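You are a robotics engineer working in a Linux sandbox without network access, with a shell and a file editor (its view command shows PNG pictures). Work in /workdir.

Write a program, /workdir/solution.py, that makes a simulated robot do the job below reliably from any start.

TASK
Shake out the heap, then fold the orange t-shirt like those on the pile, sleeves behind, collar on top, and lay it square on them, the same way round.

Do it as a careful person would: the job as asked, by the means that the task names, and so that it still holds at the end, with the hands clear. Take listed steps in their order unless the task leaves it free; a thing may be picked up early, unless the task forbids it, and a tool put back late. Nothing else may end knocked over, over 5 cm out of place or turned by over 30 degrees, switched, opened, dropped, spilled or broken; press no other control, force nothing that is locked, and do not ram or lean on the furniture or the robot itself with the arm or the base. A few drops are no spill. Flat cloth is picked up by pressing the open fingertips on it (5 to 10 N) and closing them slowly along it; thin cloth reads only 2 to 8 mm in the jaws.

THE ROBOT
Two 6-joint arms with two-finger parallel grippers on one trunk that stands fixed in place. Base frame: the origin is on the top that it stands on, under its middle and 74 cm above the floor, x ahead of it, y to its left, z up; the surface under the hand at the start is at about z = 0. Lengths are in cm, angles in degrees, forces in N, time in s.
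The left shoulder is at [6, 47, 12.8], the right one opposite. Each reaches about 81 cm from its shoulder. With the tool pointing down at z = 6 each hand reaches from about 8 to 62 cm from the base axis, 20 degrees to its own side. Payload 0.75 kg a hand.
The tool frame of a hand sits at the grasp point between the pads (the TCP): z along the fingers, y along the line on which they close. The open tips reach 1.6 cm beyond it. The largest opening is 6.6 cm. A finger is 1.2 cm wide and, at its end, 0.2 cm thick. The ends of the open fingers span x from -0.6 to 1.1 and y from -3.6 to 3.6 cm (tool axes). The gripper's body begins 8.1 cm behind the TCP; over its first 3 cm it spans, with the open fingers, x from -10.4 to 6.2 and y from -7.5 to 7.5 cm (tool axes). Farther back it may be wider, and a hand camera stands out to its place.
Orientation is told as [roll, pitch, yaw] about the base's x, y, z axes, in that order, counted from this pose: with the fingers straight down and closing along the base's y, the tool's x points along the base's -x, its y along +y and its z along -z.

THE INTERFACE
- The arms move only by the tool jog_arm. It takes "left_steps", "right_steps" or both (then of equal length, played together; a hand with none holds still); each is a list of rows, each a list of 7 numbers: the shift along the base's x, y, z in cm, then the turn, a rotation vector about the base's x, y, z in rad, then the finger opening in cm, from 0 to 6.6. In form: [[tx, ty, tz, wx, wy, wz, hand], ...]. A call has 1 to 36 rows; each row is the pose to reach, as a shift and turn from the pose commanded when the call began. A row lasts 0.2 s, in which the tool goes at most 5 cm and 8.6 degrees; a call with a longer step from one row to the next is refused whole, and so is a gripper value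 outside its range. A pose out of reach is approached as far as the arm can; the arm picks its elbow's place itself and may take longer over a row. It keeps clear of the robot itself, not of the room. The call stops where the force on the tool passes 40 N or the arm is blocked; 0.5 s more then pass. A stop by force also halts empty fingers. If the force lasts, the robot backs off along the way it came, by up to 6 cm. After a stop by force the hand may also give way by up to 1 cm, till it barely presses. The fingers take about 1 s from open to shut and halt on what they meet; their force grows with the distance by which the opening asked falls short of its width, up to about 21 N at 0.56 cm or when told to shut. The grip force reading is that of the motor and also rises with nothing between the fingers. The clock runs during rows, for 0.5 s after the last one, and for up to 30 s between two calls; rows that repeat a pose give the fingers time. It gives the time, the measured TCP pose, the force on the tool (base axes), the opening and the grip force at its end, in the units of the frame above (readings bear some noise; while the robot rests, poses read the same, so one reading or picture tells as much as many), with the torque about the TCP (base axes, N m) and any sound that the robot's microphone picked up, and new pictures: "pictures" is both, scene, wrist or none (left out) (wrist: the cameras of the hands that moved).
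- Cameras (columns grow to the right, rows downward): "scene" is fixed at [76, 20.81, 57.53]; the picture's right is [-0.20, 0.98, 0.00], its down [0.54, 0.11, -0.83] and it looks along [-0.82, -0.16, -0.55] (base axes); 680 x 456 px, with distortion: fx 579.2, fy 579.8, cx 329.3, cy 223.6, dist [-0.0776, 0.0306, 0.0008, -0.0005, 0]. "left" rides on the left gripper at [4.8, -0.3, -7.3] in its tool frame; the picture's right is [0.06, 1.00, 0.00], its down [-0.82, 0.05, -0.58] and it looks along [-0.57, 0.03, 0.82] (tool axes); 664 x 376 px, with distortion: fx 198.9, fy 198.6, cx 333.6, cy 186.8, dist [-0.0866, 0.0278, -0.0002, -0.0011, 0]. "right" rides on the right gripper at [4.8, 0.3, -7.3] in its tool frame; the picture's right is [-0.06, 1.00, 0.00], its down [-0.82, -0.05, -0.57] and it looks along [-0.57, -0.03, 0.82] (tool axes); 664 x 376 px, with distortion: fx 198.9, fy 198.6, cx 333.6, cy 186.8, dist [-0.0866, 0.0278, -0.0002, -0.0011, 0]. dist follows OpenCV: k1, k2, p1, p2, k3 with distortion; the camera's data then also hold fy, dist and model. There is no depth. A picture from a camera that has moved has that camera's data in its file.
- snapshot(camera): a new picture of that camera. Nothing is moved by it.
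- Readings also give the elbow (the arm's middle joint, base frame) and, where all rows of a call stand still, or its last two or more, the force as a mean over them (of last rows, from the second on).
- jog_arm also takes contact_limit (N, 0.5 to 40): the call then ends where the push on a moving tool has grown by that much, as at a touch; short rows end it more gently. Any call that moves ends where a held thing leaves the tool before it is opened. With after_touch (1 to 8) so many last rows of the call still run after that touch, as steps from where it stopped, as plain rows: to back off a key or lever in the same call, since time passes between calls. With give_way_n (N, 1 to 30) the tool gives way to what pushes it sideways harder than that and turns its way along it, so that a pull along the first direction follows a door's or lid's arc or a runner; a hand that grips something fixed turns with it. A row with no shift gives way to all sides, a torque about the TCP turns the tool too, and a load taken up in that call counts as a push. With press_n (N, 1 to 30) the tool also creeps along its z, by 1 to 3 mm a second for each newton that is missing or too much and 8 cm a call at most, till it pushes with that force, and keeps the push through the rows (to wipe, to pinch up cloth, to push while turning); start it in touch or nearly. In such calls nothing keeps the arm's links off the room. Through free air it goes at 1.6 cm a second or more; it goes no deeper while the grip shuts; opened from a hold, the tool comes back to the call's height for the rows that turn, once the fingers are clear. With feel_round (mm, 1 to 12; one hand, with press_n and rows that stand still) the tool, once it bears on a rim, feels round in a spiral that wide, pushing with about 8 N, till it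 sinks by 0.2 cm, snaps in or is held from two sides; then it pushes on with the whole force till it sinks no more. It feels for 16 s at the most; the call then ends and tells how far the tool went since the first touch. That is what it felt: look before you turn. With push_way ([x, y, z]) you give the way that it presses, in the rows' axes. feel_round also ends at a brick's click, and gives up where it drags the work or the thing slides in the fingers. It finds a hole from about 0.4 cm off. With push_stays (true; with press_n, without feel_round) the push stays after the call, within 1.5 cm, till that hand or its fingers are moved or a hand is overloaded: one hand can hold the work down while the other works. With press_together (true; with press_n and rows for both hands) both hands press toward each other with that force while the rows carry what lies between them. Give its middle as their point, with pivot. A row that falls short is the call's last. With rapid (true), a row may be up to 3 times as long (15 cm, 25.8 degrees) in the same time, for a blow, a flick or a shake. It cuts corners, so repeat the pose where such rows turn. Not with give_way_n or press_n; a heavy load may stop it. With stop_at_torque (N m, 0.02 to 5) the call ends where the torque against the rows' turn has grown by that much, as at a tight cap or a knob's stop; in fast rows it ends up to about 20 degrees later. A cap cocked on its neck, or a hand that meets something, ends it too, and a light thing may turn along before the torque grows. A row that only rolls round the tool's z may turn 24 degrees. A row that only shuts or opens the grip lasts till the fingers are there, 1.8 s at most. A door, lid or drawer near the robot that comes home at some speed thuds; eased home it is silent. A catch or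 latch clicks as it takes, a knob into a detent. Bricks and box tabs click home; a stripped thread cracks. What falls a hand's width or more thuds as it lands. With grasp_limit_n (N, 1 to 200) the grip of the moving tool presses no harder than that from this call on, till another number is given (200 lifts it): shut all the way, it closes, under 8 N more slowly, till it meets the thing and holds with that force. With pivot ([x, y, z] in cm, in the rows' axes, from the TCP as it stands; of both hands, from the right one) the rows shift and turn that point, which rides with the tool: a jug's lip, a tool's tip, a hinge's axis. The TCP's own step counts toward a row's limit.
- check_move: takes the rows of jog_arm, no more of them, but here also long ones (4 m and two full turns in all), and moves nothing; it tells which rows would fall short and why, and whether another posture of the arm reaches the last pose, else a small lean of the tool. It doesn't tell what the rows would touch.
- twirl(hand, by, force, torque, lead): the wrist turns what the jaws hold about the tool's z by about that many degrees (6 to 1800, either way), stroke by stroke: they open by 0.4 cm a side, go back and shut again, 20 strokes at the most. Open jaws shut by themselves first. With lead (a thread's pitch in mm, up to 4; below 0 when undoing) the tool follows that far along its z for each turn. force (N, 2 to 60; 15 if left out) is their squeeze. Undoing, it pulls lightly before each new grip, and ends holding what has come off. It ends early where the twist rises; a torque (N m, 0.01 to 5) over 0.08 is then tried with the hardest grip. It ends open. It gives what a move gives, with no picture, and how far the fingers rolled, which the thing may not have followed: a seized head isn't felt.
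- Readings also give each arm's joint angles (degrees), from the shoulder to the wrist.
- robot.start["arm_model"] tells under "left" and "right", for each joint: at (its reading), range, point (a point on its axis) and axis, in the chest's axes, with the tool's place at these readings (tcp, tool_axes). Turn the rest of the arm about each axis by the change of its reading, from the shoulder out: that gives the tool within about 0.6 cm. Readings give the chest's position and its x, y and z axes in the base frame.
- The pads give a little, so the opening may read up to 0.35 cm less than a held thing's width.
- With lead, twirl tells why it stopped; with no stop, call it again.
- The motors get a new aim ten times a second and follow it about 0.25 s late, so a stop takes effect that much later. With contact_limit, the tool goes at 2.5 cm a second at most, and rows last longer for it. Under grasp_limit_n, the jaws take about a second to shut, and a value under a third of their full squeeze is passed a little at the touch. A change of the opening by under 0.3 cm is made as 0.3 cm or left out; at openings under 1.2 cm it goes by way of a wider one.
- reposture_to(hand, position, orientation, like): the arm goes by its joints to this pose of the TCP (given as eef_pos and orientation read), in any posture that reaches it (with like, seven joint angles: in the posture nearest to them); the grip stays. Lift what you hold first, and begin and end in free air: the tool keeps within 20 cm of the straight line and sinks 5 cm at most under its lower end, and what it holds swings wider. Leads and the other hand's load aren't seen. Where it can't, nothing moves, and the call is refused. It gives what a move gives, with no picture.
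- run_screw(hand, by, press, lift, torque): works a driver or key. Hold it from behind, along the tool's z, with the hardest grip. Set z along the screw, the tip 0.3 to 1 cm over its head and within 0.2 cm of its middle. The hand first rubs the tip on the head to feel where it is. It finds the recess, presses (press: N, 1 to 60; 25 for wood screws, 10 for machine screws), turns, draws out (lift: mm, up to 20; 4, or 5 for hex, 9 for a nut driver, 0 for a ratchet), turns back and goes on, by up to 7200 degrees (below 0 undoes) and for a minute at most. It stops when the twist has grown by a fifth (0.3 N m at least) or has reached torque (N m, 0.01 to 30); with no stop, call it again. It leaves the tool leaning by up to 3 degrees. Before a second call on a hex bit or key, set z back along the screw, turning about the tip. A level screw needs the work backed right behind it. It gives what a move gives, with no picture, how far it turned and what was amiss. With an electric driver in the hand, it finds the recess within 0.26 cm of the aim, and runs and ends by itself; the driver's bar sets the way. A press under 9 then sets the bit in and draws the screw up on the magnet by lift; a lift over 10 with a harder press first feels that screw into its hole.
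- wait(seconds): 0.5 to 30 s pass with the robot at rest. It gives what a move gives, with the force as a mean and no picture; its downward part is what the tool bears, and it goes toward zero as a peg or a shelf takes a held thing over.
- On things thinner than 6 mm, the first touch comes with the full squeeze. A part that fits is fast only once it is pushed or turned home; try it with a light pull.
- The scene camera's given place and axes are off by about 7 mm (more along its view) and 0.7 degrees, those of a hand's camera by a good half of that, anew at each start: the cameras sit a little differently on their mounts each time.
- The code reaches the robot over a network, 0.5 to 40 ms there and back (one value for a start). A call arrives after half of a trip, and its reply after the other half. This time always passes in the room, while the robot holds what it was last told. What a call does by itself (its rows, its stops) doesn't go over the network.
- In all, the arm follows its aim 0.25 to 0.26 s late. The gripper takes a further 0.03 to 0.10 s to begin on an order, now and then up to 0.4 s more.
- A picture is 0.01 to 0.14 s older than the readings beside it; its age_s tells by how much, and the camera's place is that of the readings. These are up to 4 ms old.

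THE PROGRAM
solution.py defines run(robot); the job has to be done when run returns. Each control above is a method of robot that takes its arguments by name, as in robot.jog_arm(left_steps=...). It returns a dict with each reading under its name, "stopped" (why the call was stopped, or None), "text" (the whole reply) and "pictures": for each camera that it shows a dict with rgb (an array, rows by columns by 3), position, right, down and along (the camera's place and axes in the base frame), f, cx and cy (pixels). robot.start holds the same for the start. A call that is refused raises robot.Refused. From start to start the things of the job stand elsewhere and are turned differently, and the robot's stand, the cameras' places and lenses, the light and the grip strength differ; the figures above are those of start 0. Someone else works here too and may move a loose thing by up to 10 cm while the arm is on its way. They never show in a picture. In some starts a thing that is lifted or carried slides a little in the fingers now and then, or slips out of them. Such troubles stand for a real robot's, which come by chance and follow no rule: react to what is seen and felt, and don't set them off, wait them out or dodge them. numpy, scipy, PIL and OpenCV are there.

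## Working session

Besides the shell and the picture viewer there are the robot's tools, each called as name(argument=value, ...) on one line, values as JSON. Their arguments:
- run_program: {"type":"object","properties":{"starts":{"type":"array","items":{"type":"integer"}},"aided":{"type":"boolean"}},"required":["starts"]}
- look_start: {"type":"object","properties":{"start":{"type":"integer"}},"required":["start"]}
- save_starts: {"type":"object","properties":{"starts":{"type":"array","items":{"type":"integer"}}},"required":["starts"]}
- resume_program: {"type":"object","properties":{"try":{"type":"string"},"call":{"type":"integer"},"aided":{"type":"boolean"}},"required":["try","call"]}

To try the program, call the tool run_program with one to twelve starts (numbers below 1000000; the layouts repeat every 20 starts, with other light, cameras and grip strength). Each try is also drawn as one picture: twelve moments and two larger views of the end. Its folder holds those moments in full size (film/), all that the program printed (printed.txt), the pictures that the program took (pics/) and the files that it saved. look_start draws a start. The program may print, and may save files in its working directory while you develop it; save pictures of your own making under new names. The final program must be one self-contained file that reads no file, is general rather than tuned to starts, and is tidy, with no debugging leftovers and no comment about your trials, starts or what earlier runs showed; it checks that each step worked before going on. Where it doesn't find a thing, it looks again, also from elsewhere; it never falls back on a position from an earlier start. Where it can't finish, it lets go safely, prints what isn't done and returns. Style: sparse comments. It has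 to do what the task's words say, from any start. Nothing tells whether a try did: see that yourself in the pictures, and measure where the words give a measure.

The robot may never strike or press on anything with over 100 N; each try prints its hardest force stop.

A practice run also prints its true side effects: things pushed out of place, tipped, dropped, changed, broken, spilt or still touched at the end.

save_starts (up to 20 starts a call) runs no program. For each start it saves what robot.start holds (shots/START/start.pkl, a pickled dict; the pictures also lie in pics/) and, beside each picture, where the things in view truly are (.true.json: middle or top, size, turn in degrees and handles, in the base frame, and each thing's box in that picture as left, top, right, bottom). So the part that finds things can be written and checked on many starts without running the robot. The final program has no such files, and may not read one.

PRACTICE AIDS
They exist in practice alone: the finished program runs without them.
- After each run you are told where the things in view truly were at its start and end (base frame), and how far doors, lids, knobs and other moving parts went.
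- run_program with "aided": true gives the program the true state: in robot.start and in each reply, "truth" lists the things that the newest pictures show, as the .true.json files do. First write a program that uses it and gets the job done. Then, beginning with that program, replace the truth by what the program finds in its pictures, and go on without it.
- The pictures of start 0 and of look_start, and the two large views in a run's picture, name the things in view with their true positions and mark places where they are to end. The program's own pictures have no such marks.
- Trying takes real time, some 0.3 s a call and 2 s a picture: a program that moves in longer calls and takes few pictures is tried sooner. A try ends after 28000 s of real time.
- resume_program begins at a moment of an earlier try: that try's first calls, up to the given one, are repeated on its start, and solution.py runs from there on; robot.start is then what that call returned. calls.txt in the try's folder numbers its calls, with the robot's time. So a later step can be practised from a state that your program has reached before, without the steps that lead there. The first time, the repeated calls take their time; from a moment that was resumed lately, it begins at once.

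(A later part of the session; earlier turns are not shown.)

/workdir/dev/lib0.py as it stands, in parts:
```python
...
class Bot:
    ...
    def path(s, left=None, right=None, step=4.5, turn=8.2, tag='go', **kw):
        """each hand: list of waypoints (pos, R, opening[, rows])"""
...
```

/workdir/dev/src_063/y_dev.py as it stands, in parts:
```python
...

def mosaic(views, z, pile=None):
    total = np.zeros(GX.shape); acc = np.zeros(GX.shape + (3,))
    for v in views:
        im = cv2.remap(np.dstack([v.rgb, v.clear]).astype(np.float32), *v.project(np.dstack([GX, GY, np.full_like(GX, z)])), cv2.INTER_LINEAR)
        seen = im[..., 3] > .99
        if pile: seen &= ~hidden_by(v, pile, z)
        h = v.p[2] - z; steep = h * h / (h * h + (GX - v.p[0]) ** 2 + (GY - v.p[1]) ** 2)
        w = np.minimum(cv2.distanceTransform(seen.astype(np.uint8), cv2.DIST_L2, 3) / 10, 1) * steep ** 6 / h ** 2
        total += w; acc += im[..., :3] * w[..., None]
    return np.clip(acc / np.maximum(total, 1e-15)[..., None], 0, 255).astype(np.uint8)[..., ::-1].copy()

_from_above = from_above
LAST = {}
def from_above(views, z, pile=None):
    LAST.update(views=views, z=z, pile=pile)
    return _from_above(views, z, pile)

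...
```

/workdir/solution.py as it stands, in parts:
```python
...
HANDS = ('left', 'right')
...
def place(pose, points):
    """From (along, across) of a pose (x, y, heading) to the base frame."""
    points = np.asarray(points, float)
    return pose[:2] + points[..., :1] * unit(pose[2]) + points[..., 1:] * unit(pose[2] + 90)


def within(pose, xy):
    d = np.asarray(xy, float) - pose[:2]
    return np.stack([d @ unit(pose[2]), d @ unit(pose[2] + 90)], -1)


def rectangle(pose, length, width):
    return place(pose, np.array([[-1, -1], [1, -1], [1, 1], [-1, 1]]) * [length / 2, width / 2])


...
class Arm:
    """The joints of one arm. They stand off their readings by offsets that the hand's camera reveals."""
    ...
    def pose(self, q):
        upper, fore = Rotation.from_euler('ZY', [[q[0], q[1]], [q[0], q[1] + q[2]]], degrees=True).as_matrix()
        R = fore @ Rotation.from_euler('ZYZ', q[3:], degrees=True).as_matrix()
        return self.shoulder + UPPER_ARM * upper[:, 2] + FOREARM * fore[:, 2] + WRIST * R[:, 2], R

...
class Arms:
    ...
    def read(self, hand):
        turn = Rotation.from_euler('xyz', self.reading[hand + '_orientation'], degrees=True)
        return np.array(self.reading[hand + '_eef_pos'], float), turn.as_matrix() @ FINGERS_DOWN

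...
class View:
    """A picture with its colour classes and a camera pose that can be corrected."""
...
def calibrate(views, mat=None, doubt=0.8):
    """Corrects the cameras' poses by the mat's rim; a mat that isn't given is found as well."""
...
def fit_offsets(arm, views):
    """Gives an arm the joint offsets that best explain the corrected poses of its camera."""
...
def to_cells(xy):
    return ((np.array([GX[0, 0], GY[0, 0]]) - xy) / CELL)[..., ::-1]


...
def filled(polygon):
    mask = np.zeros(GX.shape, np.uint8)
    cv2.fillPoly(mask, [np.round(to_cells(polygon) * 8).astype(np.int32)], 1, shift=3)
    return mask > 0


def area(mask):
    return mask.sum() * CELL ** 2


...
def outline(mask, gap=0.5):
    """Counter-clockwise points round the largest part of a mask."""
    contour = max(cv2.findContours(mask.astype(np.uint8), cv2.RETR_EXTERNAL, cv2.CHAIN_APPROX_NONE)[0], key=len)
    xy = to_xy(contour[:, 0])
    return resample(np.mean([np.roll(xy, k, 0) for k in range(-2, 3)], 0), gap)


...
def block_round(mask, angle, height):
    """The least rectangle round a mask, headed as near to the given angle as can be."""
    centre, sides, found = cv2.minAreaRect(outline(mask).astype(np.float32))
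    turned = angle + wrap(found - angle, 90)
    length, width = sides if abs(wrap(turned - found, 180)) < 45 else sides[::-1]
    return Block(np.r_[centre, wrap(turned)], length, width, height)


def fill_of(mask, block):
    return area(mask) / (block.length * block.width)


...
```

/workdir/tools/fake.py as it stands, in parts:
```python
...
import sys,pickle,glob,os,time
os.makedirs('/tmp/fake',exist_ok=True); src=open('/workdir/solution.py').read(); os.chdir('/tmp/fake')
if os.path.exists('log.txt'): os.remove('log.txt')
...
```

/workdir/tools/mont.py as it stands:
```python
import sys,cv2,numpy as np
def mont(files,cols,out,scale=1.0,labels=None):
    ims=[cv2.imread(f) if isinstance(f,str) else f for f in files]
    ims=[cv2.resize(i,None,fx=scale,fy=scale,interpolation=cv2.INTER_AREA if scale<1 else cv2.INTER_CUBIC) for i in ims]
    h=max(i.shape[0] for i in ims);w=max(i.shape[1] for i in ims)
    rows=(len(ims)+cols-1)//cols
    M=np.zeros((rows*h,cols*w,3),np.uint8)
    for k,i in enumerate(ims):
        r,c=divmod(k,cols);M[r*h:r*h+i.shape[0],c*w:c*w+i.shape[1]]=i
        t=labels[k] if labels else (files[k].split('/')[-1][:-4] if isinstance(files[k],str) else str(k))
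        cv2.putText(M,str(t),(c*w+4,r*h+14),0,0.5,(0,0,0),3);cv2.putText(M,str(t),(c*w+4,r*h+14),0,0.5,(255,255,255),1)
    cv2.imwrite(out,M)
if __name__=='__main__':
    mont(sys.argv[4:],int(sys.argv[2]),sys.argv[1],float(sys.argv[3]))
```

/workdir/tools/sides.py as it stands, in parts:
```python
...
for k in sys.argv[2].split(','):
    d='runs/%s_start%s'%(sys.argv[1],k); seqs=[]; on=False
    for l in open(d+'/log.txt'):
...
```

run_program(starts=[83,85,87,91,92,93,96,97,98,100,106,108])

```text
start 83: the program ran to its end; ended at 434 s after 165 calls; force stops 0; side effects: none; picture: runs/063_start83/film.png
truly, at the start (base frame, cm): orange t-shirt middle [28.8, -0.8, 3.2], its own corners (two of the hem, then the upper outer ends) [[29.7, 2.5, 0.1], [31.0, -3.3, 0.2], [30.9, -12.8, 0.1], [23.6, 3.8, 0.1]], the middle of its top edge [29.8, -2.5, 5.5], 19% lying open; trailer nozzle middle [35.0, -38.8, 1.7], turned -90.0 degrees; nozzle cap middle [30.2, -38.8, 1.0], turned -90.0 degrees; trailer lid middle [40.8, -38.8, 1.3], turned -90.0 degrees; slip trailer bottle middle [48.5, -38.8, 4.2], turned -90.0 degrees; folded orange t-shirt middle [32.7, 32.8, 3.1], turned -96.0 degrees; folded orange t-shirt middle [32.5, 31.4, 1.0], turned -99.0 degrees
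truly, at the end (base frame, cm): orange t-shirt middle [30.7, 32.8, 5.7], its own corners (two of the hem, then the upper outer ends) [[38.7, 36.0, 4.7], [33.7, 31.1, 5.5], [35.8, 29.8, 6.5], [37.7, 36.1, 5.9]], the middle of its top edge [43.4, 32.2, 4.1], 27% lying open; folded orange t-shirt middle [31.8, 32.9, 3.1], turned -95.0 degrees; nozzle cap middle [30.2, -38.8, 1.0], turned -90.0 degrees; trailer nozzle middle [35.0, -38.8, 1.7], turned -90.0 degrees; folded orange t-shirt middle [31.9, 32.4, 1.0], turned -95.0 degrees; trailer lid middle [40.8, -38.8, 1.3], turned -90.0 degrees; slip trailer bottle middle [48.5, -38.8, 4.2], turned -90.0 degrees; purple towel middle [40.4, -55.8, 2.4], its own corners [[32.3, -57.5, 0.7], [42.9, -48.2, 0.8], [54.0, -58.1, 0.7], [34.3, -66.0, 1.0]], 30% lying open; teal tray middle [42.0, -56.5, 2.0], turned 0.0 degrees; shirt basket middle [61.6, 35.9, 3.0], turned -87.0 degrees

start 85: the program ran to its end; ended at 434 s after 162 calls; force stops 0; side effects: none; picture: runs/063_start85/film.png
truly, at the start (base frame, cm): orange t-shirt middle [29.2, 5.8, 3.2], its own corners (two of the hem, then the upper outer ends) [[28.3, 2.5, 0.1], [27.0, 8.3, 0.2], [27.1, 17.8, 0.1], [34.4, 1.2, 0.1]], the middle of its top edge [28.2, 7.5, 5.5], 19% lying open; folded orange t-shirt middle [32.6, 45.7, 3.1], turned -79.0 degrees; folded orange t-shirt middle [32.8, 45.5, 1.0], turned -81.0 degrees; trailer nozzle middle [35.0, -28.8, 1.7], turned -90.0 degrees; nozzle cap middle [30.2, -28.8, 1.0], turned -90.0 degrees; trailer lid middle [40.8, -28.8, 1.3], turned -90.0 degrees; slip trailer bottle middle [48.5, -28.8, 4.2], turned -90.0 degrees; shirt basket middle [61.8, 43.5, 3.0], turned -91.0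 degrees; purple towel middle [40.4, -45.8, 2.4], its own corners [[32.3, -47.5, 0.7], [42.9, -38.2, 0.8], [54.0, -48.1, 0.7], [34.3, -56.0, 1.0]], 30% lying open
truly, at the end (base frame, cm): orange t-shirt middle [29.2, 44.3, 5.7], its own corners (two of the hem, then the upper outer ends) [[32.4, 48.7, 4.6], [36.0, 39.2, 5.1], [33.9, 41.0, 5.5], [33.3, 50.0, 5.5]], the middle of its top edge [42.8, 46.3, 4.1], 30% lying open; folded orange t-shirt middle [31.2, 44.5, 3.1], turned -79.0 degrees; nozzle cap middle [30.2, -28.8, 1.0], turned -90.0 degrees; trailer nozzle middle [35.0, -28.8, 1.7], turned -90.0 degrees; folded orange t-shirt middle [31.6, 44.5, 1.0], turned -78.0 degrees; purple towel middle [40.4, -45.8, 2.4], its own corners [[32.3, -47.5, 0.7], [42.9, -38.2, 0.8], [54.0, -48.1, 0.7], [34.3, -56.0, 1.0]], 30% lying open; trailer lid middle [40.8, -28.8, 1.3], turned -90.0 degrees; teal tray middle [42.0, -46.5, 2.0], turned 0.0 degrees; slip trailer bottle middle [48.5, -28.8, 4.2], turned -90.0 degrees; shirt basket middle [61.8, 43.5, 3.0], turned -91.0 degrees

start 87: the program ran to its end; ended at 706 s after 380 calls; force stops 0; side effects: none; picture: runs/063_start87/film.png
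truly, at the start (base frame, cm): orange t-shirt middle [23.8, -0.8, 3.2], its own corners (two of the hem, then the upper outer ends) [[24.7, 2.5, 0.1], [26.0, -3.3, 0.2], [25.9, -12.8, 0.1], [18.6, 3.8, 0.1]], the middle of its top edge [24.8, -2.5, 5.5], 19% lying open; slip trailer bottle middle [43.5, -38.8, 4.2], turned -90.0 degrees; purple towel middle [35.5, -55.8, 2.4], its own corners [[27.3, -57.4, 0.7], [37.9, -48.2, 0.8], [49.0, -58.1, 0.7], [29.3, -66.0, 1.0]], 30% lying open; trailer lid middle [35.8, -38.8, 1.3], turned -90.0 degrees; teal tray middle [37.0, -56.5, 2.0], turned 0.0 degrees; trailer nozzle middle [30.0, -38.8, 1.7], turned -90.0 degrees; nozzle cap middle [25.2, -38.8, 1.0], turned -90.0 degrees; folded orange t-shirt middle [26.7, 33.8, 3.1], turned -73.0 degrees; folded orange t-shirt middle [27.0, 33.4, 1.0], turned -75.0 degrees; shirt basket middle [59.6, 34.0, 3.0], turned -94.0 degrees; clay pat middle [81.0, -47.5, 13.4], turned -79.0 degrees; clay pat middle [81.0, -40.0, 13.4], turned -79.0 degrees; clay pat middle [81.0, -55.0, 13.4], turned -81.0 degrees
truly, at the end (base frame, cm): orange t-shirt middle [25.0, 31.3, 5.7], its own corners (two of the hem, then the upper outer ends) [[32.9, 41.1, 4.4], [31.4, 30.5, 6.3], [21.9, 28.1, 4.8], [31.1, 33.4, 4.7]], the middle of its top edge [36.7, 34.5, 4.3], 29% lying open; trailer nozzle middle [30.0, -38.8, 1.7], turned -90.0 degrees; folded orange t-shirt middle [26.9, 31.7, 3.1], turned -75.0 degrees; nozzle cap middle [25.2, -38.8, 1.0], turned -90.0 degrees; trailer lid middle [35.8, -38.8, 1.3], turned -90.0 degrees; folded orange t-shirt middle [27.3, 32.0, 1.0], turned -76.0 degrees; slip trailer bottle middle [43.5, -38.8, 4.2], turned -90.0 degrees; purple towel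 middle [35.5, -55.8, 2.4], its own corners [[27.3, -57.4, 0.7], [37.9, -48.2, 0.8], [49.0, -58.1, 0.7], [29.3, -66.0, 1.0]], 30% lying open; teal tray middle [37.0, -56.5, 2.0], turned 0.0 degrees
Not done: the pile is not back in its place (the pile could not be slid into place).

start 91: the program ran to its end; ended at 503 s after 191 calls; force stops 0; side effects: none; picture: runs/063_start91/film.png
truly, at the start (base frame, cm): orange t-shirt middle [29.2, -4.2, 3.2], its own corners (two of the hem, then the upper outer ends) [[28.3, -7.5, 0.1], [27.0, -1.7, 0.2], [27.1, 7.8, 0.1], [34.4, -8.8, 0.1]], the middle of its top edge [28.2, -2.5, 5.5], 19% lying open; trailer nozzle middle [35.0, -38.8, 1.7], turned -90.0 degrees; trailer lid middle [40.8, -38.8, 1.3], turned -90.0 degrees; nozzle cap middle [30.2, -38.8, 1.0], turned -90.0 degrees; slip trailer bottle middle [48.5, -38.8, 4.2], turned -90.0 degrees; folded orange t-shirt middle [30.9, 35.6, 3.1], turned -85.0 degrees; folded orange t-shirt middle [31.1, 35.0, 1.0], turned -88.0 degrees; purple towel middle [40.4, -55.8, 2.4], its own corners [[32.3, -57.5, 0.7], [42.9, -48.2, 0.8], [54.0, -58.1, 0.7], [34.3, -66.0, 1.0]], 30% lying open; teal tray middle [42.0, -56.5, 2.0], turned 0.0 degrees; shirt basket middle [63.1, 34.9, 3.0], turned -81.0 degrees
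truly, at the end (base frame, cm): orange t-shirt middle [29.1, 34.8, 5.5], its own corners (two of the hem, then the upper outer ends) [[34.4, 39.8, 4.3], [33.8, 28.7, 6.1], [34.7, 36.7, 4.6], [33.7, 36.8, 4.6]], the middle of its top edge [42.3, 36.4, 3.8], 33% lying open; folded orange t-shirt middle [30.5, 34.5, 3.1], turned -82.0 degrees; nozzle cap middle [30.2, -38.8, 1.0], turned -90.0 degrees; trailer nozzle middle [35.0, -38.8, 1.7], turned -90.0 degrees; folded orange t-shirt middle [31.2, 34.6, 1.0], turned -85.0 degrees; trailer lid middle [40.8, -38.8, 1.3], turned -90.0 degrees; slip trailer bottle middle [48.5, -38.8, 4.2], turned -90.0 degrees; purple towel middle [40.4, -55.8, 2.4], its own corners [[32.3, -57.5, 0.7], [42.9, -48.2, 0.8], [54.0, -58.1, 0.7], [34.3, -66.0, 1.0]], 30% lying open; teal tray middle [42.0, -56.5, 2.0], turned 0.0 degrees; shirt basket middle [63.1, 34.9, 3.0], turned -81.0 degrees

start 92: the program ran to its end; ended at 333 s after 127 calls; force stops 0; side effects: none; picture: runs/063_start92/film.png
truly, at the start (base frame, cm): orange t-shirt middle [29.5, -2.0, 3.2], its own corners (two of the hem, then the upper outer ends) [[22.5, -2.2, 0.2], [28.6, -2.1, 0.2], [32.5, -11.6, 0.1], [23.8, 6.0, 0.5]], the middle of its top edge [37.9, -1.8, 0.3], 19% lying open; folded orange t-shirt middle [31.8, 26.6, 3.1], turned -68.0 degrees; folded orange t-shirt middle [32.1, 25.8, 1.0], turned -71.0 degrees; nozzle cap middle [30.2, -38.8, 1.0], turned -90.0 degrees; trailer nozzle middle [35.0, -38.8, 1.7], turned -90.0 degrees; trailer lid middle [40.8, -38.8, 1.3], turned -90.0 degrees; slip trailer bottle middle [48.5, -38.8, 4.2], turned -90.0 degrees; purple towel middle [40.4, -55.8, 2.4], its own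 corners [[32.3, -57.5, 0.7], [42.9, -48.2, 0.8], [54.0, -58.1, 0.7], [34.3, -66.0, 1.0]], 30% lying open; shirt basket middle [64.4, 35.3, 3.0], turned -94.0 degrees
truly, at the end (base frame, cm): orange t-shirt middle [29.5, 26.1, 5.8], its own corners (two of the hem, then the upper outer ends) [[34.6, 34.8, 4.6], [34.3, 23.9, 5.7], [32.0, 26.8, 6.0], [32.3, 28.9, 4.9]], the middle of its top edge [41.2, 32.3, 3.8], 29% lying open; folded orange t-shirt middle [30.5, 26.6, 3.1], turned -66.0 degrees; folded orange t-shirt middle [31.1, 26.4, 1.0], turned -67.0 degrees; nozzle cap middle [30.2, -38.8, 1.0], turned -90.0 degrees; trailer nozzle middle [35.0, -38.8, 1.7], turned -90.0 degrees; purple towel middle [40.4, -55.8, 2.4], its own corners [[32.3, -57.5, 0.7], [42.9, -48.2, 0.8], [54.0, -58.1, 0.7], [34.3, -66.0, 1.0]], 30% lying open; trailer lid middle [40.8, -38.8, 1.3], turned -90.0 degrees; teal tray middle [42.0, -56.5, 2.0], turned 0.0 degrees; slip trailer bottle middle [48.5, -38.8, 4.2], turned -90.0 degrees

start 93: the program ran to its end; ended at 398 s after 148 calls; force stops 0; side effects: none; picture: runs/063_start93/film.png
truly, at the start (base frame, cm): orange t-shirt middle [29.2, 5.8, 3.2], its own corners (two of the hem, then the upper outer ends) [[28.3, 2.5, 0.1], [27.0, 8.3, 0.2], [27.1, 17.8, 0.1], [34.4, 1.2, 0.1]], the middle of its top edge [28.2, 7.5, 5.5], 19% lying open; nozzle cap middle [30.2, -28.8, 1.0], turned -90.0 degrees; trailer nozzle middle [35.0, -28.8, 1.7], turned -90.0 degrees; folded orange t-shirt middle [32.5, 44.8, 3.1], turned -107.0 degrees; trailer lid middle [40.8, -28.8, 1.3], turned -90.0 degrees; folded orange t-shirt middle [32.1, 44.1, 1.0], turned -110.0 degrees; slip trailer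 bottle middle [48.5, -28.8, 4.2], turned -90.0 degrees
truly, at the end (base frame, cm): orange t-shirt middle [31.4, 45.4, 5.6], its own corners (two of the hem, then the upper outer ends) [[40.4, 48.6, 4.8], [35.0, 40.0, 4.8], [32.3, 37.5, 6.4], [37.2, 46.0, 5.2]], the middle of its top edge [43.9, 42.6, 4.3], 30% lying open; folded orange t-shirt middle [33.1, 44.7, 3.1], turned -109.0 degrees; nozzle cap middle [30.2, -28.8, 1.0], turned -90.0 degrees; trailer nozzle middle [35.0, -28.8, 1.7], turned -90.0 degrees; folded orange t-shirt middle [32.9, 44.3, 1.0], turned -107.0 degrees; purple towel middle [40.4, -45.8, 2.4], its own corners [[32.3, -47.5, 0.7], [42.9, -38.2, 0.8], [54.0, -48.1, 0.7], [34.3, -56.0, 1.0]], 30% lying open; trailer lid middle [40.8, -28.8, 1.3], turned -90.0 degrees; teal tray middle [42.0, -46.5, 2.0], turned 0.0 degrees; slip trailer bottle middle [48.5, -28.8, 4.2], turned -90.0 degrees

start 96: the program ran to its end; ended at 834 s after 323 calls; force stops 0; side effects: none; picture: runs/063_start96/film.png
truly, at the start (base frame, cm): orange t-shirt middle [29.5, -2.0, 3.2], its own corners (two of the hem, then the upper outer ends) [[22.5, -2.2, 0.2], [28.6, -2.1, 0.2], [32.5, -11.6, 0.1], [23.8, 6.0, 0.5]], the middle of its top edge [37.9, -1.8, 0.3], 19% lying open; folded orange t-shirt middle [31.9, 29.7, 3.1], turned -75.0 degrees; folded orange t-shirt middle [32.2, 29.5, 1.0], turned -78.0 degrees; nozzle cap middle [30.2, -38.8, 1.0], turned -90.0 degrees; trailer nozzle middle [35.0, -38.8, 1.7], turned -90.0 degrees; trailer lid middle [40.8, -38.8, 1.3], turned -90.0 degrees; slip trailer bottle middle [48.5, -38.8, 4.2], turned -90.0 degrees; shirt basket middle [62.7, 35.4, 3.0], turned -81.0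 degrees
truly, at the end (base frame, cm): orange t-shirt middle [28.3, 27.8, 5.6], its own corners (two of the hem, then the upper outer ends) [[32.6, 36.3, 4.6], [31.7, 19.0, 2.7], [34.1, 27.4, 5.2], [31.8, 29.3, 4.3]], the middle of its top edge [41.5, 30.1, 4.3], 32% lying open; folded orange t-shirt middle [30.5, 28.7, 3.1], turned -81.0 degrees; nozzle cap middle [30.2, -38.8, 1.0], turned -90.0 degrees; folded orange t-shirt middle [31.7, 28.7, 1.0], turned -80.0 degrees; trailer nozzle middle [35.0, -38.8, 1.7], turned -90.0 degrees; purple towel middle [40.4, -55.8, 2.4], its own corners [[32.3, -57.5, 0.7], [42.9, -48.2, 0.8], [54.0, -58.1, 0.7], [34.3, -66.0, 1.0]], 30% lying open; trailer lid middle [40.8, -38.8, 1.3], turned -90.0 degrees; teal tray middle [42.0, -56.5, 2.0], turned 0.0 degrees; slip trailer bottle middle [48.5, -38.8, 4.2], turned -90.0 degrees

start 97: the program ran to its end; ended at 403 s after 159 calls; force stops 0; side effects: none; picture: runs/063_start97/film.png
truly, at the start (base frame, cm): orange t-shirt middle [29.2, -4.2, 3.2], its own corners (two of the hem, then the upper outer ends) [[28.3, -7.5, 0.1], [27.0, -1.7, 0.2], [27.1, 7.8, 0.1], [34.4, -8.8, 0.1]], the middle of its top edge [28.2, -2.5, 5.5], 19% lying open; nozzle cap middle [30.2, -38.8, 1.0], turned -90.0 degrees; trailer nozzle middle [35.0, -38.8, 1.7], turned -90.0 degrees; folded orange t-shirt middle [31.5, 34.9, 3.1], turned -68.0 degrees; folded orange t-shirt middle [31.7, 34.2, 1.0], turned -71.0 degrees; trailer lid middle [40.8, -38.8, 1.3], turned -90.0 degrees; slip trailer bottle middle [48.5, -38.8, 4.2], turned -90.0 degrees; shirt basket middle [62.8, 35.3, 3.0], turned -87.0 degrees
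truly, at the end (base frame, cm): orange t-shirt middle [29.3, 32.5, 5.6], its own corners (two of the hem, then the upper outer ends) [[31.5, 37.6, 4.5], [35.1, 28.1, 4.4], [36.0, 33.0, 4.8], [33.0, 39.8, 4.3]], the middle of its top edge [41.7, 38.1, 3.2], 32% lying open; folded orange t-shirt middle [30.5, 33.6, 3.1], turned -66.0 degrees; nozzle cap middle [30.2, -38.8, 1.0], turned -90.0 degrees; folded orange t-shirt middle [31.0, 32.9, 1.0], turned -66.0 degrees; trailer nozzle middle [35.0, -38.8, 1.7], turned -90.0 degrees; trailer lid middle [40.8, -38.8, 1.3], turned -90.0 degrees; slip trailer bottle middle [48.5, -38.8, 4.2], turned -90.0 degrees; purple towel middle [40.5, -55.8, 2.4], its own corners [[32.3, -57.4, 0.7], [42.9, -48.2, 0.8], [54.0, -58.1, 0.7], [34.3, -66.0, 1.0]], 30% lying open; teal tray middle [42.0, -56.5, 2.0], turned 0.0 degrees; shirt basket middle [62.8, 35.3, 3.0], turned -87.0 degrees

start 98: the program ran to its end; ended at 387 s after 152 calls; force stops 0; side effects: none; picture: runs/063_start98/film.png
truly, at the start (base frame, cm): orange t-shirt middle [28.8, -0.8, 3.2], its own corners (two of the hem, then the upper outer ends) [[29.7, 2.5, 0.1], [31.0, -3.3, 0.2], [30.9, -12.8, 0.1], [23.6, 3.8, 0.1]], the middle of its top edge [29.8, -2.5, 5.5], 19% lying open; folded orange t-shirt middle [34.8, 28.5, 3.1], turned -79.0 degrees; folded orange t-shirt middle [35.0, 28.3, 1.0], turned -81.0 degrees; nozzle cap middle [30.2, -38.8, 1.0], turned -90.0 degrees; trailer nozzle middle [35.0, -38.8, 1.7], turned -90.0 degrees; trailer lid middle [40.8, -38.8, 1.3], turned -90.0 degrees; slip trailer bottle middle [48.5, -38.8, 4.2], turned -90.0 degrees; shirt basket middle [62.9, 36.2, 3.0], turned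 -86.0 degrees
truly, at the end (base frame, cm): orange t-shirt middle [32.1, 27.9, 5.6], its own corners (two of the hem, then the upper outer ends) [[38.7, 32.7, 5.4], [38.2, 25.1, 4.5], [36.8, 27.4, 6.1], [33.9, 27.7, 5.6]], the middle of its top edge [44.7, 27.9, 4.3], 29% lying open; folded orange t-shirt middle [32.8, 27.9, 3.1], turned -93.0 degrees; nozzle cap middle [30.2, -38.8, 1.0], turned -90.0 degrees; trailer nozzle middle [35.0, -38.8, 1.7], turned -90.0 degrees; folded orange t-shirt middle [33.4, 27.3, 1.0], turned -94.0 degrees; trailer lid middle [40.8, -38.8, 1.3], turned -90.0 degrees; purple towel middle [40.4, -55.8, 2.4], its own corners [[32.3, -57.5, 0.7], [42.9, -48.2, 0.8], [54.0, -58.1, 0.7], [34.3, -66.0, 1.0]], 30% lying open; slip trailer bottle middle [48.5, -38.8, 4.2], turned -90.0 degrees; teal tray middle [42.0, -56.5, 2.0], turned 0.0 degrees; shirt basket middle [62.9, 36.2, 3.0], turned -86.0 degrees

start 100: the program ran to its end; ended at 410 s after 160 calls; force stops 0; side effects: none; picture: runs/063_start100/film.png
truly, at the start (base frame, cm): orange t-shirt middle [29.5, 8.0, 3.2], its own corners (two of the hem, then the upper outer ends) [[22.5, 7.8, 0.2], [28.6, 7.9, 0.2], [32.5, -1.6, 0.1], [23.8, 16.0, 0.5]], the middle of its top edge [37.9, 8.2, 0.3], 19% lying open; folded orange t-shirt middle [34.8, 32.9, 3.1], turned -85.0 degrees; folded orange t-shirt middle [35.0, 32.3, 1.0], turned -88.0 degrees; nozzle cap middle [30.2, -28.8, 1.0], turned -90.0 degrees; trailer nozzle middle [35.0, -28.8, 1.7], turned -90.0 degrees; trailer lid middle [40.8, -28.8, 1.3], turned -90.0 degrees; slip trailer bottle middle [48.5, -28.8, 4.2], turned -90.0 degrees
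truly, at the end (base frame, cm): orange t-shirt middle [31.3, 34.5, 5.6], its own corners (two of the hem, then the upper outer ends) [[38.0, 39.0, 5.6], [36.9, 33.7, 5.2], [31.7, 34.4, 6.3], [32.9, 38.2, 5.1]], the middle of its top edge [44.5, 35.4, 4.3], 29% lying open; folded orange t-shirt middle [33.6, 34.1, 3.1], turned -88.0 degrees; nozzle cap middle [30.2, -28.8, 1.0], turned -90.0 degrees; folded orange t-shirt middle [34.4, 34.1, 1.0], turned -89.0 degrees; trailer nozzle middle [35.0, -28.8, 1.7], turned -90.0 degrees; purple towel middle [40.4, -45.8, 2.4], its own corners [[32.3, -47.5, 0.7], [42.9, -38.2, 0.8], [54.0, -48.1, 0.7], [34.3, -56.0, 1.0]], 30% lying open; trailer lid middle [40.8, -28.8, 1.3], turned -90.0 degrees; teal tray middle [42.0, -46.5, 2.0], turned 0.0 degrees; slip trailer bottle middle [48.5, -28.8, 4.2], turned -90.0 degrees
truly, parts that move: clay scale tare button slides from 0 (shut) to 2 (open) mm: -0 at the start, -0 to -0 on the way, -0 at the end

start 106: the program ran to its end; ended at 408 s after 160 calls; force stops 0; side effects: none; picture: runs/063_start106/film.png
truly, at the start (base frame, cm): orange t-shirt middle [28.5, 2.0, 3.2], its own corners (two of the hem, then the upper outer ends) [[35.5, 2.2, 0.2], [29.4, 2.1, 0.2], [25.5, 11.6, 0.1], [34.2, -6.1, 0.5]], the middle of its top edge [20.1, 1.8, 0.3], 19% lying open; folded orange t-shirt middle [31.6, 38.4, 3.1], turned -85.0 degrees; nozzle cap middle [30.2, -33.8, 1.0], turned -90.0 degrees; trailer nozzle middle [35.0, -33.8, 1.7], turned -90.0 degrees; folded orange t-shirt middle [31.8, 37.8, 1.0], turned -88.0 degrees; trailer lid middle [40.8, -33.8, 1.3], turned -90.0 degrees; slip trailer bottle middle [48.5, -33.8,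 4.2], turned -90.0 degrees; purple towel middle [40.4, -50.8, 2.4], its own corners [[32.3, -52.5, 0.7], [42.9, -43.2, 0.8], [54.0, -53.1, 0.7], [34.3, -61.0, 1.0]], 30% lying open; teal tray middle [42.0, -51.5, 2.0], turned 0.0 degrees
truly, at the end (base frame, cm): orange t-shirt middle [30.0, 38.6, 5.6], its own corners (two of the hem, then the upper outer ends) [[37.4, 45.0, 4.5], [37.4, 34.2, 4.5], [31.7, 39.0, 6.9], [32.1, 42.3, 5.9]], the middle of its top edge [42.3, 39.9, 4.2], 29% lying open; folded orange t-shirt middle [30.6, 38.6, 3.1], turned -83.0 degrees; nozzle cap middle [30.2, -33.8, 1.0], turned -90.0 degrees; trailer nozzle middle [35.0, -33.8, 1.7], turned -90.0 degrees; folded orange t-shirt middle [31.1, 38.9, 1.0], turned -84.0 degrees; trailer lid middle [40.8, -33.8, 1.3], turned -90.0 degrees; purple towel middle [40.4, -50.8, 2.4], its own corners [[32.3, -52.5, 0.7], [42.9, -43.2, 0.8], [54.0, -53.1, 0.7], [34.3, -61.0, 1.0]], 30% lying open; slip trailer bottle middle [48.5, -33.8, 4.2], turned -90.0 degrees; teal tray middle [42.0, -51.5, 2.0], turned 0.0 degrees; shirt basket middle [62.0, 42.4, 3.0], turned -91.0 degrees

start 108: the program ran to its end; ended at 430 s after 162 calls; force stops 0; side effects: none; picture: runs/063_start108/film.png
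truly, at the start (base frame, cm): orange t-shirt middle [28.5, -3.0, 3.2], its own corners (two of the hem, then the upper outer ends) [[35.5, -2.8, 0.2], [29.4, -2.9, 0.2], [25.5, 6.6, 0.1], [34.2, -11.1, 0.5]], the middle of its top edge [20.1, -3.2, 0.3], 19% lying open; folded orange t-shirt middle [32.2, 26.0, 3.1], turned -71.0 degrees; folded orange t-shirt middle [32.5, 25.5, 1.0], turned -74.0 degrees; nozzle cap middle [30.2, -38.8, 1.0], turned -90.0 degrees; trailer nozzle middle [35.0, -38.8, 1.7], turned -90.0 degrees; trailer lid middle [40.8, -38.8, 1.3], turned -90.0 degrees; slip trailer bottle middle [48.5, -38.8, 4.2], turned -90.0 degrees
truly, at the end (base frame, cm): orange t-shirt middle [31.8, 24.6, 5.6], its own corners (two of the hem, then the upper outer ends) [[37.9, 27.7, 4.8], [39.0, 22.6, 6.3], [37.3, 22.7, 7.2], [30.9, 31.1, 5.8]], the middle of its top edge [44.3, 25.8, 4.3], 29% lying open; folded orange t-shirt middle [33.8, 24.7, 3.1], turned -80.0 degrees; nozzle cap middle [30.2, -38.8, 1.0], turned -90.0 degrees; folded orange t-shirt middle [34.2, 25.0, 1.0], turned -81.0 degrees; trailer nozzle middle [35.0, -38.8, 1.7], turned -90.0 degrees; purple towel middle [40.4, -55.8, 2.4], its own corners [[32.3, -57.5, 0.7], [42.9, -48.2, 0.8], [54.0, -58.1, 0.7], [34.3, -66.0, 1.0]], 30% lying open; trailer lid middle [40.8, -38.8, 1.3], turned -90.0 degrees; teal tray middle [42.0, -56.5, 2.0], turned 0.0 degrees; slip trailer bottle middle [48.5, -38.8, 4.2], turned -90.0 degrees
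```

```bash
cd /workdir; ls runs/063_start87; ls runs/063_start87/film; ls runs/063_start87/pics | head -12;  ls runs/063_start87/pics | tail -4; cat runs/063_start87/pics/$(ls runs/063_start87/pics | grep left.json | tail -1); cat tools/data.py; tail -3 runs/063_start87/calls.txt
```

```text
calls.txt
film
film.png
pics
printed.txt
solution.py
00_0s.png
01_18s.png
02_59s.png
03_83s.png
04_115s.png
05_170s.png
06_216s.png
07_305s.png
08_382s.png
09_473s.png
10_649s.png
11_706s.png
000_left.json
000_left.png
000_right.json
000_right.png
000_scene.json
000_scene.png
001_scene.json
001_scene.png
002_left.json
002_left.png
002_right.json
002_right.png
419_left.json
419_left.png
427_left.json
427_left.png
{"position": [13.62, 34.2, 44.47], "right": [0.0335, 0.9986, -0.0413], "down": [0.7813, -0.0004, 0.6242], "along": [0.6232, -0.0532, -0.7802], "f": 198.9, "cx": 333.6, "cy": 186.8, "fy": 198.6, "dist": [-0.0866, 0.0278, -0.0002, -0.0011, 0], "model": "radial", "age_s": 0.031}import sys,glob,pickle,os,re
sys.path[:0]=['/workdir/tools']
from mont import mont
for f in 'a_head b_arms c_eyes d_shape'.split(): exec(open(f'/workdir/src/{f}.py').read())
def surveys(pat):
    out=[]
    for d in sorted(sum([glob.glob('/workdir/runs/%s_*'%p) for p in pat.split()],[]),key=lambda s:(s.split('_start')[0],int(s.split('start')[1]))):
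        held=None; prev=None; kind=None
        for l in open(d+'/log.txt'):
            m=re.match(r'#\d+ \[(\w+)\]',l)
            if m and m.group(1) in('spread','shake_out','put_down','stroke','carry_over'):
                P=[np.array(x.split(),float) for x in re.findall(r'[lr] \[([^\]]*)\] \[',l)]
                held=np.array(P)[:,:2]; kind=m.group(1)
            if l.startswith('SURVEY'):
                n=l.split()[1]; D=pickle.load(open(f'{d}/{n}.pkl','rb'))
                if D['score'] and D['truth']:
                    D.update(name=d.split('/')[-1].replace('_start','.')[1:]+' '+n[1:],file=f'{d}/{n}.png',held=held,kind=kind,prev=prev)
                    D['K']=np.array(D['truth']['own_corners']+[D['truth']['neck']])[:,:2]
                    if prev is not None: prev['next']=D
                    out.append(D); prev=D
                held=None; kind=None
    return out
def label(D,p,r=6.5):
    d=norm(D['K']-p); d[4]-=2.5; i=d.argmin()
    return int(i) if d[i]<r else -1
def pair(D):
    a,b=[label(D,p) for p in D['held']]
    s=''.join(sorted('HHSSN?'[i] for i in (a,b)))
    if s=='HS': s='HSside' if a+b==3 else 'HSdiag'
    return s
def inside(D):
    o=outline(D['mask']); return np.array([norm(o-k).min() for k in D['K']])
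def tile(D,extra=None,flip=False):
    im=cv2.imread(D['file']); c=lambda p: tuple(int(v) for v in np.round(to_cells(np.array(p[:2],float))))
    if extra: extra(im,c)
    for i,p in enumerate(D['K']): cv2.putText(im,'HHSSN'[i],tuple(np.array(c(p))+[-5,5]),0,.55,(0,0,0),2)
    y0=c([0,D['lane']])[0]; return im[35:320,y0-145:y0+145]
def pics(run,k):
    """call number -> picture file stem"""
    d=f'/workdir/runs/{run}_start{k}'; L=open(d+'/log.txt').read().split('\n')
    calls=[int(re.match(r'#(\d+)',l).group(1)) for l,nx in zip(L,L[1:]) if l.startswith('#') and ('[look]' in l or nx.startswith('WATCH'))]
    stems=sorted({f[:f.rindex('_')] for f in glob.glob(d+'/pics/*_left.png')},key=lambda s:int(s.split('/')[-1]))[1:]
    return dict(zip(calls,stems))
378 700.1 s jog_arm
379 703.0 s jog_arm
380 706.4 s jog_arm
```

View /workdir/runs/063_start87/film.png

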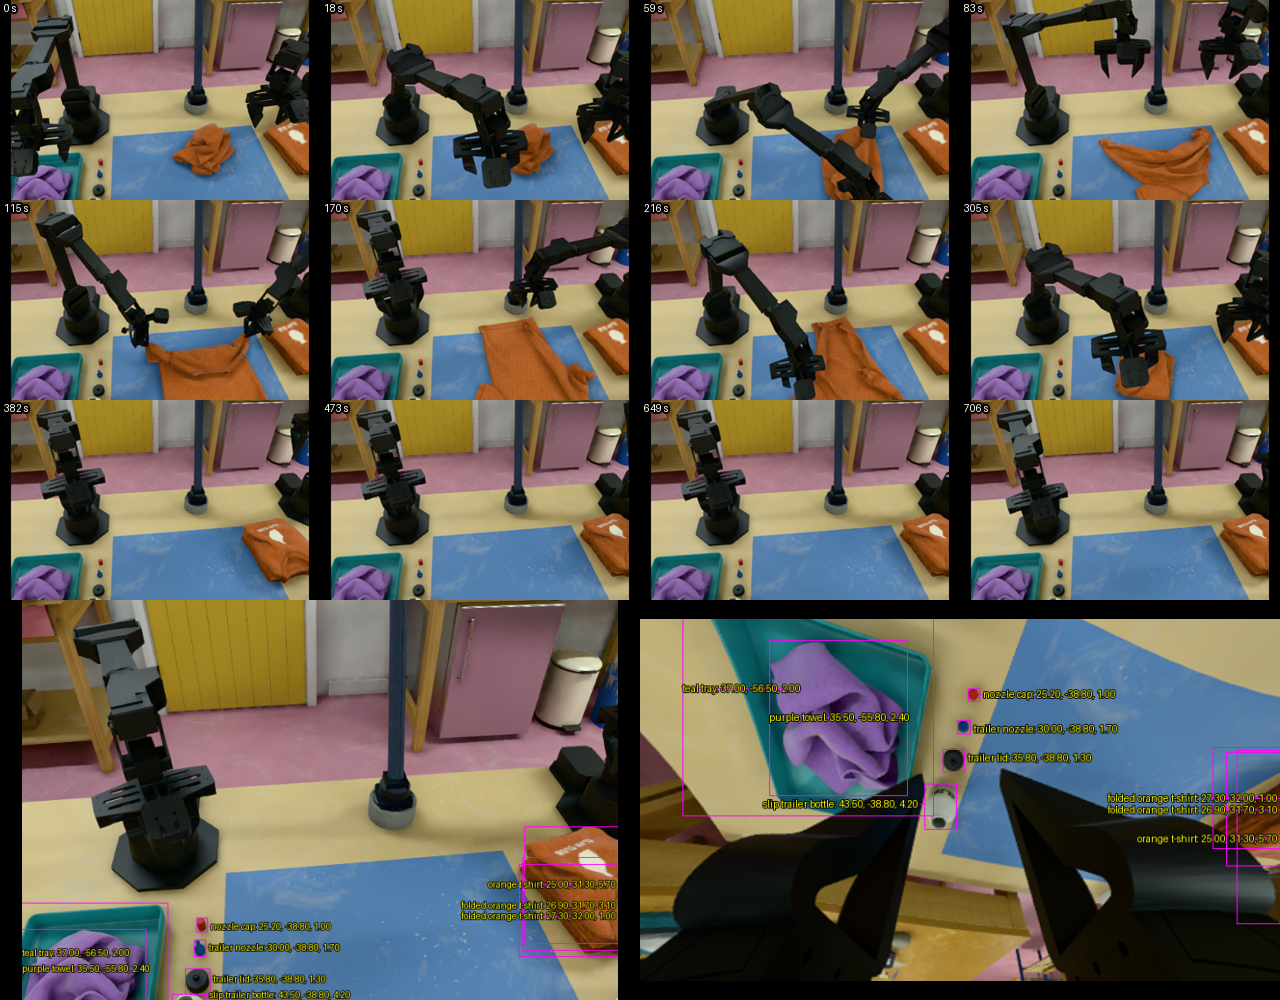

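```bash
cd /workdir && cat > tools/judge.py <<'E'
# usage: judge.py RUN  (true pile poses are read from runs/RUN.truth: start x y turned  neck_x neck_y)
import sys,glob,json
sys.path[:0]=['/workdir/tools']
from mont import mont
exec(open('/workdir/solution.py').read())
src=open('/workdir/src/y_dev.py').read(); exec(src[src.index('def mosaic'):src.index('_from_above =')])
np.set_printoptions(precision=1,suppress=True,linewidth=200)
MOUNT={'left':([4.8,-.3,-7.3],[[.06,1,0],[-.82,.05,-.58],[-.57,.03,.82]]),'right':([4.8,.3,-7.3],[[-.06,1,0],[-.82,-.05,-.57],[-.57,-.03,.82]])}
def load(f,arms):
    J=json.load(open(f[:-3]+'json')); J['rgb']=cv2.imread(f)[...,::-1]; h=f[:-4].split('_')[-1]
    if h=='scene': return View(J)
    p,A=MOUNT[h]; R=Rotation.from_matrix(np.array([J['right'],J['down'],J['along']]).T).as_matrix()@Rotation.from_matrix(np.array(A).T).as_matrix().T
    return View(J,arms[h],(np.array(J['position'])-R@p,R))
def setup(d):
    fs=sorted(glob.glob(d+'/pics/*.png'),key=lambda f:(int(f.split('/')[-1].split('_')[0]),f))[3:]
    arms={h:Arm(h) for h in HANDS}; views=[load(f,arms) for f in fs[:7]]
    for doubt in (4,1,.6,.6):
        mat=calibrate(views,doubt=doubt)
        for a in arms.values(): fit_offsets(a,views)
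    return fs,arms,mat
if __name__=='__main__':
  ims=[];raw=[];n=[]
  for l in open('runs/%s.truth'%sys.argv[1]):
    k,*T=l.split(); T=np.array(T,float); P=np.r_[T[:2],T[2]+90]; d='runs/%s_start%s'%(sys.argv[1],k)
    fs,arms,mat=setup(d)
    v=[load(fs[7],arms)]; calibrate(v,mat)
    v=[load(fs[-1],arms)]; calibrate(v,mat); z=5.7
    m=max(from_above(v,z)[0],key=lambda t:area(t&filled(rectangle(P,22,18))))
    b=block_round(m,P[2],0); q=within(b.pose,outline(m,.25)); out=[]
    for ax,s in ((1,1),(1,-1),(0,1),(0,-1)):
        e=s*q[(s*q[:,ax]>0)&(np.abs(q[:,1-ax])<(8.5,10)[ax]),ax]; out.append(e.max()-np.median(e))
    q=within(P,outline(m,.25)); edges=np.r_[q[:,1].max(),-q[:,1].min(),q[:,0].max(),-q[:,0].min()]-[9.45,9.45,11.45,11.45]
    print(k.rjust(4),'size-pile',np.array(b[1:3])-[22.9,18.9],'edges l r far near',edges,'stick',np.array(out),'turn %.0f fill %.2f'%(b.pose[2]-P[2],fill_of(m,b)),'true neck',within(P,T[3:5]))
    A=cv2.getAffineTransform(np.float32(to_cells(place(P,np.array([[17,15],[17,-15],[-17,15]])))),np.float32([[0,0],[300,0],[0,340]]))
    o=cv2.warpAffine(mosaic(v,z),A,(300,340),flags=cv2.INTER_CUBIC); cv2.rectangle(o,(150-94,170-114),(150+94,170+114),(255,255,255),1)
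    ims.append(o); n.append(k)
  mont(ims,6,'v/b.png',1,n)
E
cat > runs/063.truth <<'E'
83 31.8 32.9 -95 43.4 32.2
85 31.2 44.5 -79 42.8 46.3
87 26.9 31.7 -75 36.7 34.5
91 30.5 34.5 -82 42.3 36.4
92 30.5 26.6 -66 41.2 32.3
93 33.1 44.7 -109 43.9 42.6
96 30.5 28.7 -81 41.5 30.1
97 30.5 33.6 -66 41.7 38.1
98 32.8 27.9 -93 44.7 27.9
100 33.6 34.1 -88 44.5 35.4
106 30.6 38.6 -83 42.3 39.9
108 33.8 24.7 -80 44.3 25.8
E
python3 tools/judge.py 063
```

```text
  83 size-pile [ 0.2 -1.1] edges l r far near [-0.6 -0.2  0.2  0.1] stick [0.2 0.4 0.8 0.4] turn 1 fill 0.94 true neck [11.6  0.3]
  85 size-pile [1.9 0.9] edges l r far near [0.9 0.1 0.7 1.1] stick [0.7 0.7 1.4 0.2] turn 3 fill 0.87 true neck [11.7 -0.4]
  87 size-pile [-0.5  2.2] edges l r far near [ 2.4 -0.3  0.  -0.3] stick [1.4 0.8 1.1 0.3] turn -1 fill 0.86 true neck [10.2  0.2]
  91 size-pile [1.6 2. ] edges l r far near [1.6 0.5 0.7 1. ] stick [0.4 0.4 1.  0.2] turn 0 fill 0.92 true neck [11.9  0.2]
  92 size-pile [ 0.8 -0.2] edges l r far near [ 0.5 -0.2  0.5  0.2] stick [0.6 0.4 0.8 0.8] turn 3 fill 0.91 true neck [12.1  0.9]
  93 size-pile [ 1.3 -0.2] edges l r far near [ 0.2 -0.3  0.1  1.2] stick [0.3 0.2 1.2 0.2] turn 1 fill 0.92 true neck [10.9  1.5]
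  96 size-pile [1.7 1.3] edges l r far near [1.1 0.6 0.4 1.3] stick [0.3 0.8 0.7 0.5] turn 3 fill 0.90 true neck [11.1 -0.3]
  97 size-pile [1.  0.4] edges l r far near [-0.7  1.1 -0.3  1.3] stick [0.2 0.4 0.7 0.3] turn 0 fill 0.94 true neck [12.1 -0.4]
  98 size-pile [0.5 0. ] edges l r far near [ 0.5 -0.1  0.9 -0.2] stick [0.1 0.3 0.9 0.3] turn 2 fill 0.94 true neck [11.9  0.6]
 100 size-pile [1.4 0.5] edges l r far near [ 1.2 -0.5 -0.2  1.9] stick [0.5 0.4 0.6 0.4] turn 3 fill 0.92 true neck [10.9  0.9]
 106 size-pile [0.3 0.4] edges l r far near [ 0.3  0.   0.9 -0.4] stick [0.6 0.4 0.8 0.3] turn -2 fill 0.91 true neck [11.8 -0.1]
 108 size-pile [0.6 0.7] edges l r far near [1.  0.2 0.4 0.3] stick [0.3 0.7 1.  0.4] turn -6 fill 0.89 true neck [10.5 -0.7]
```

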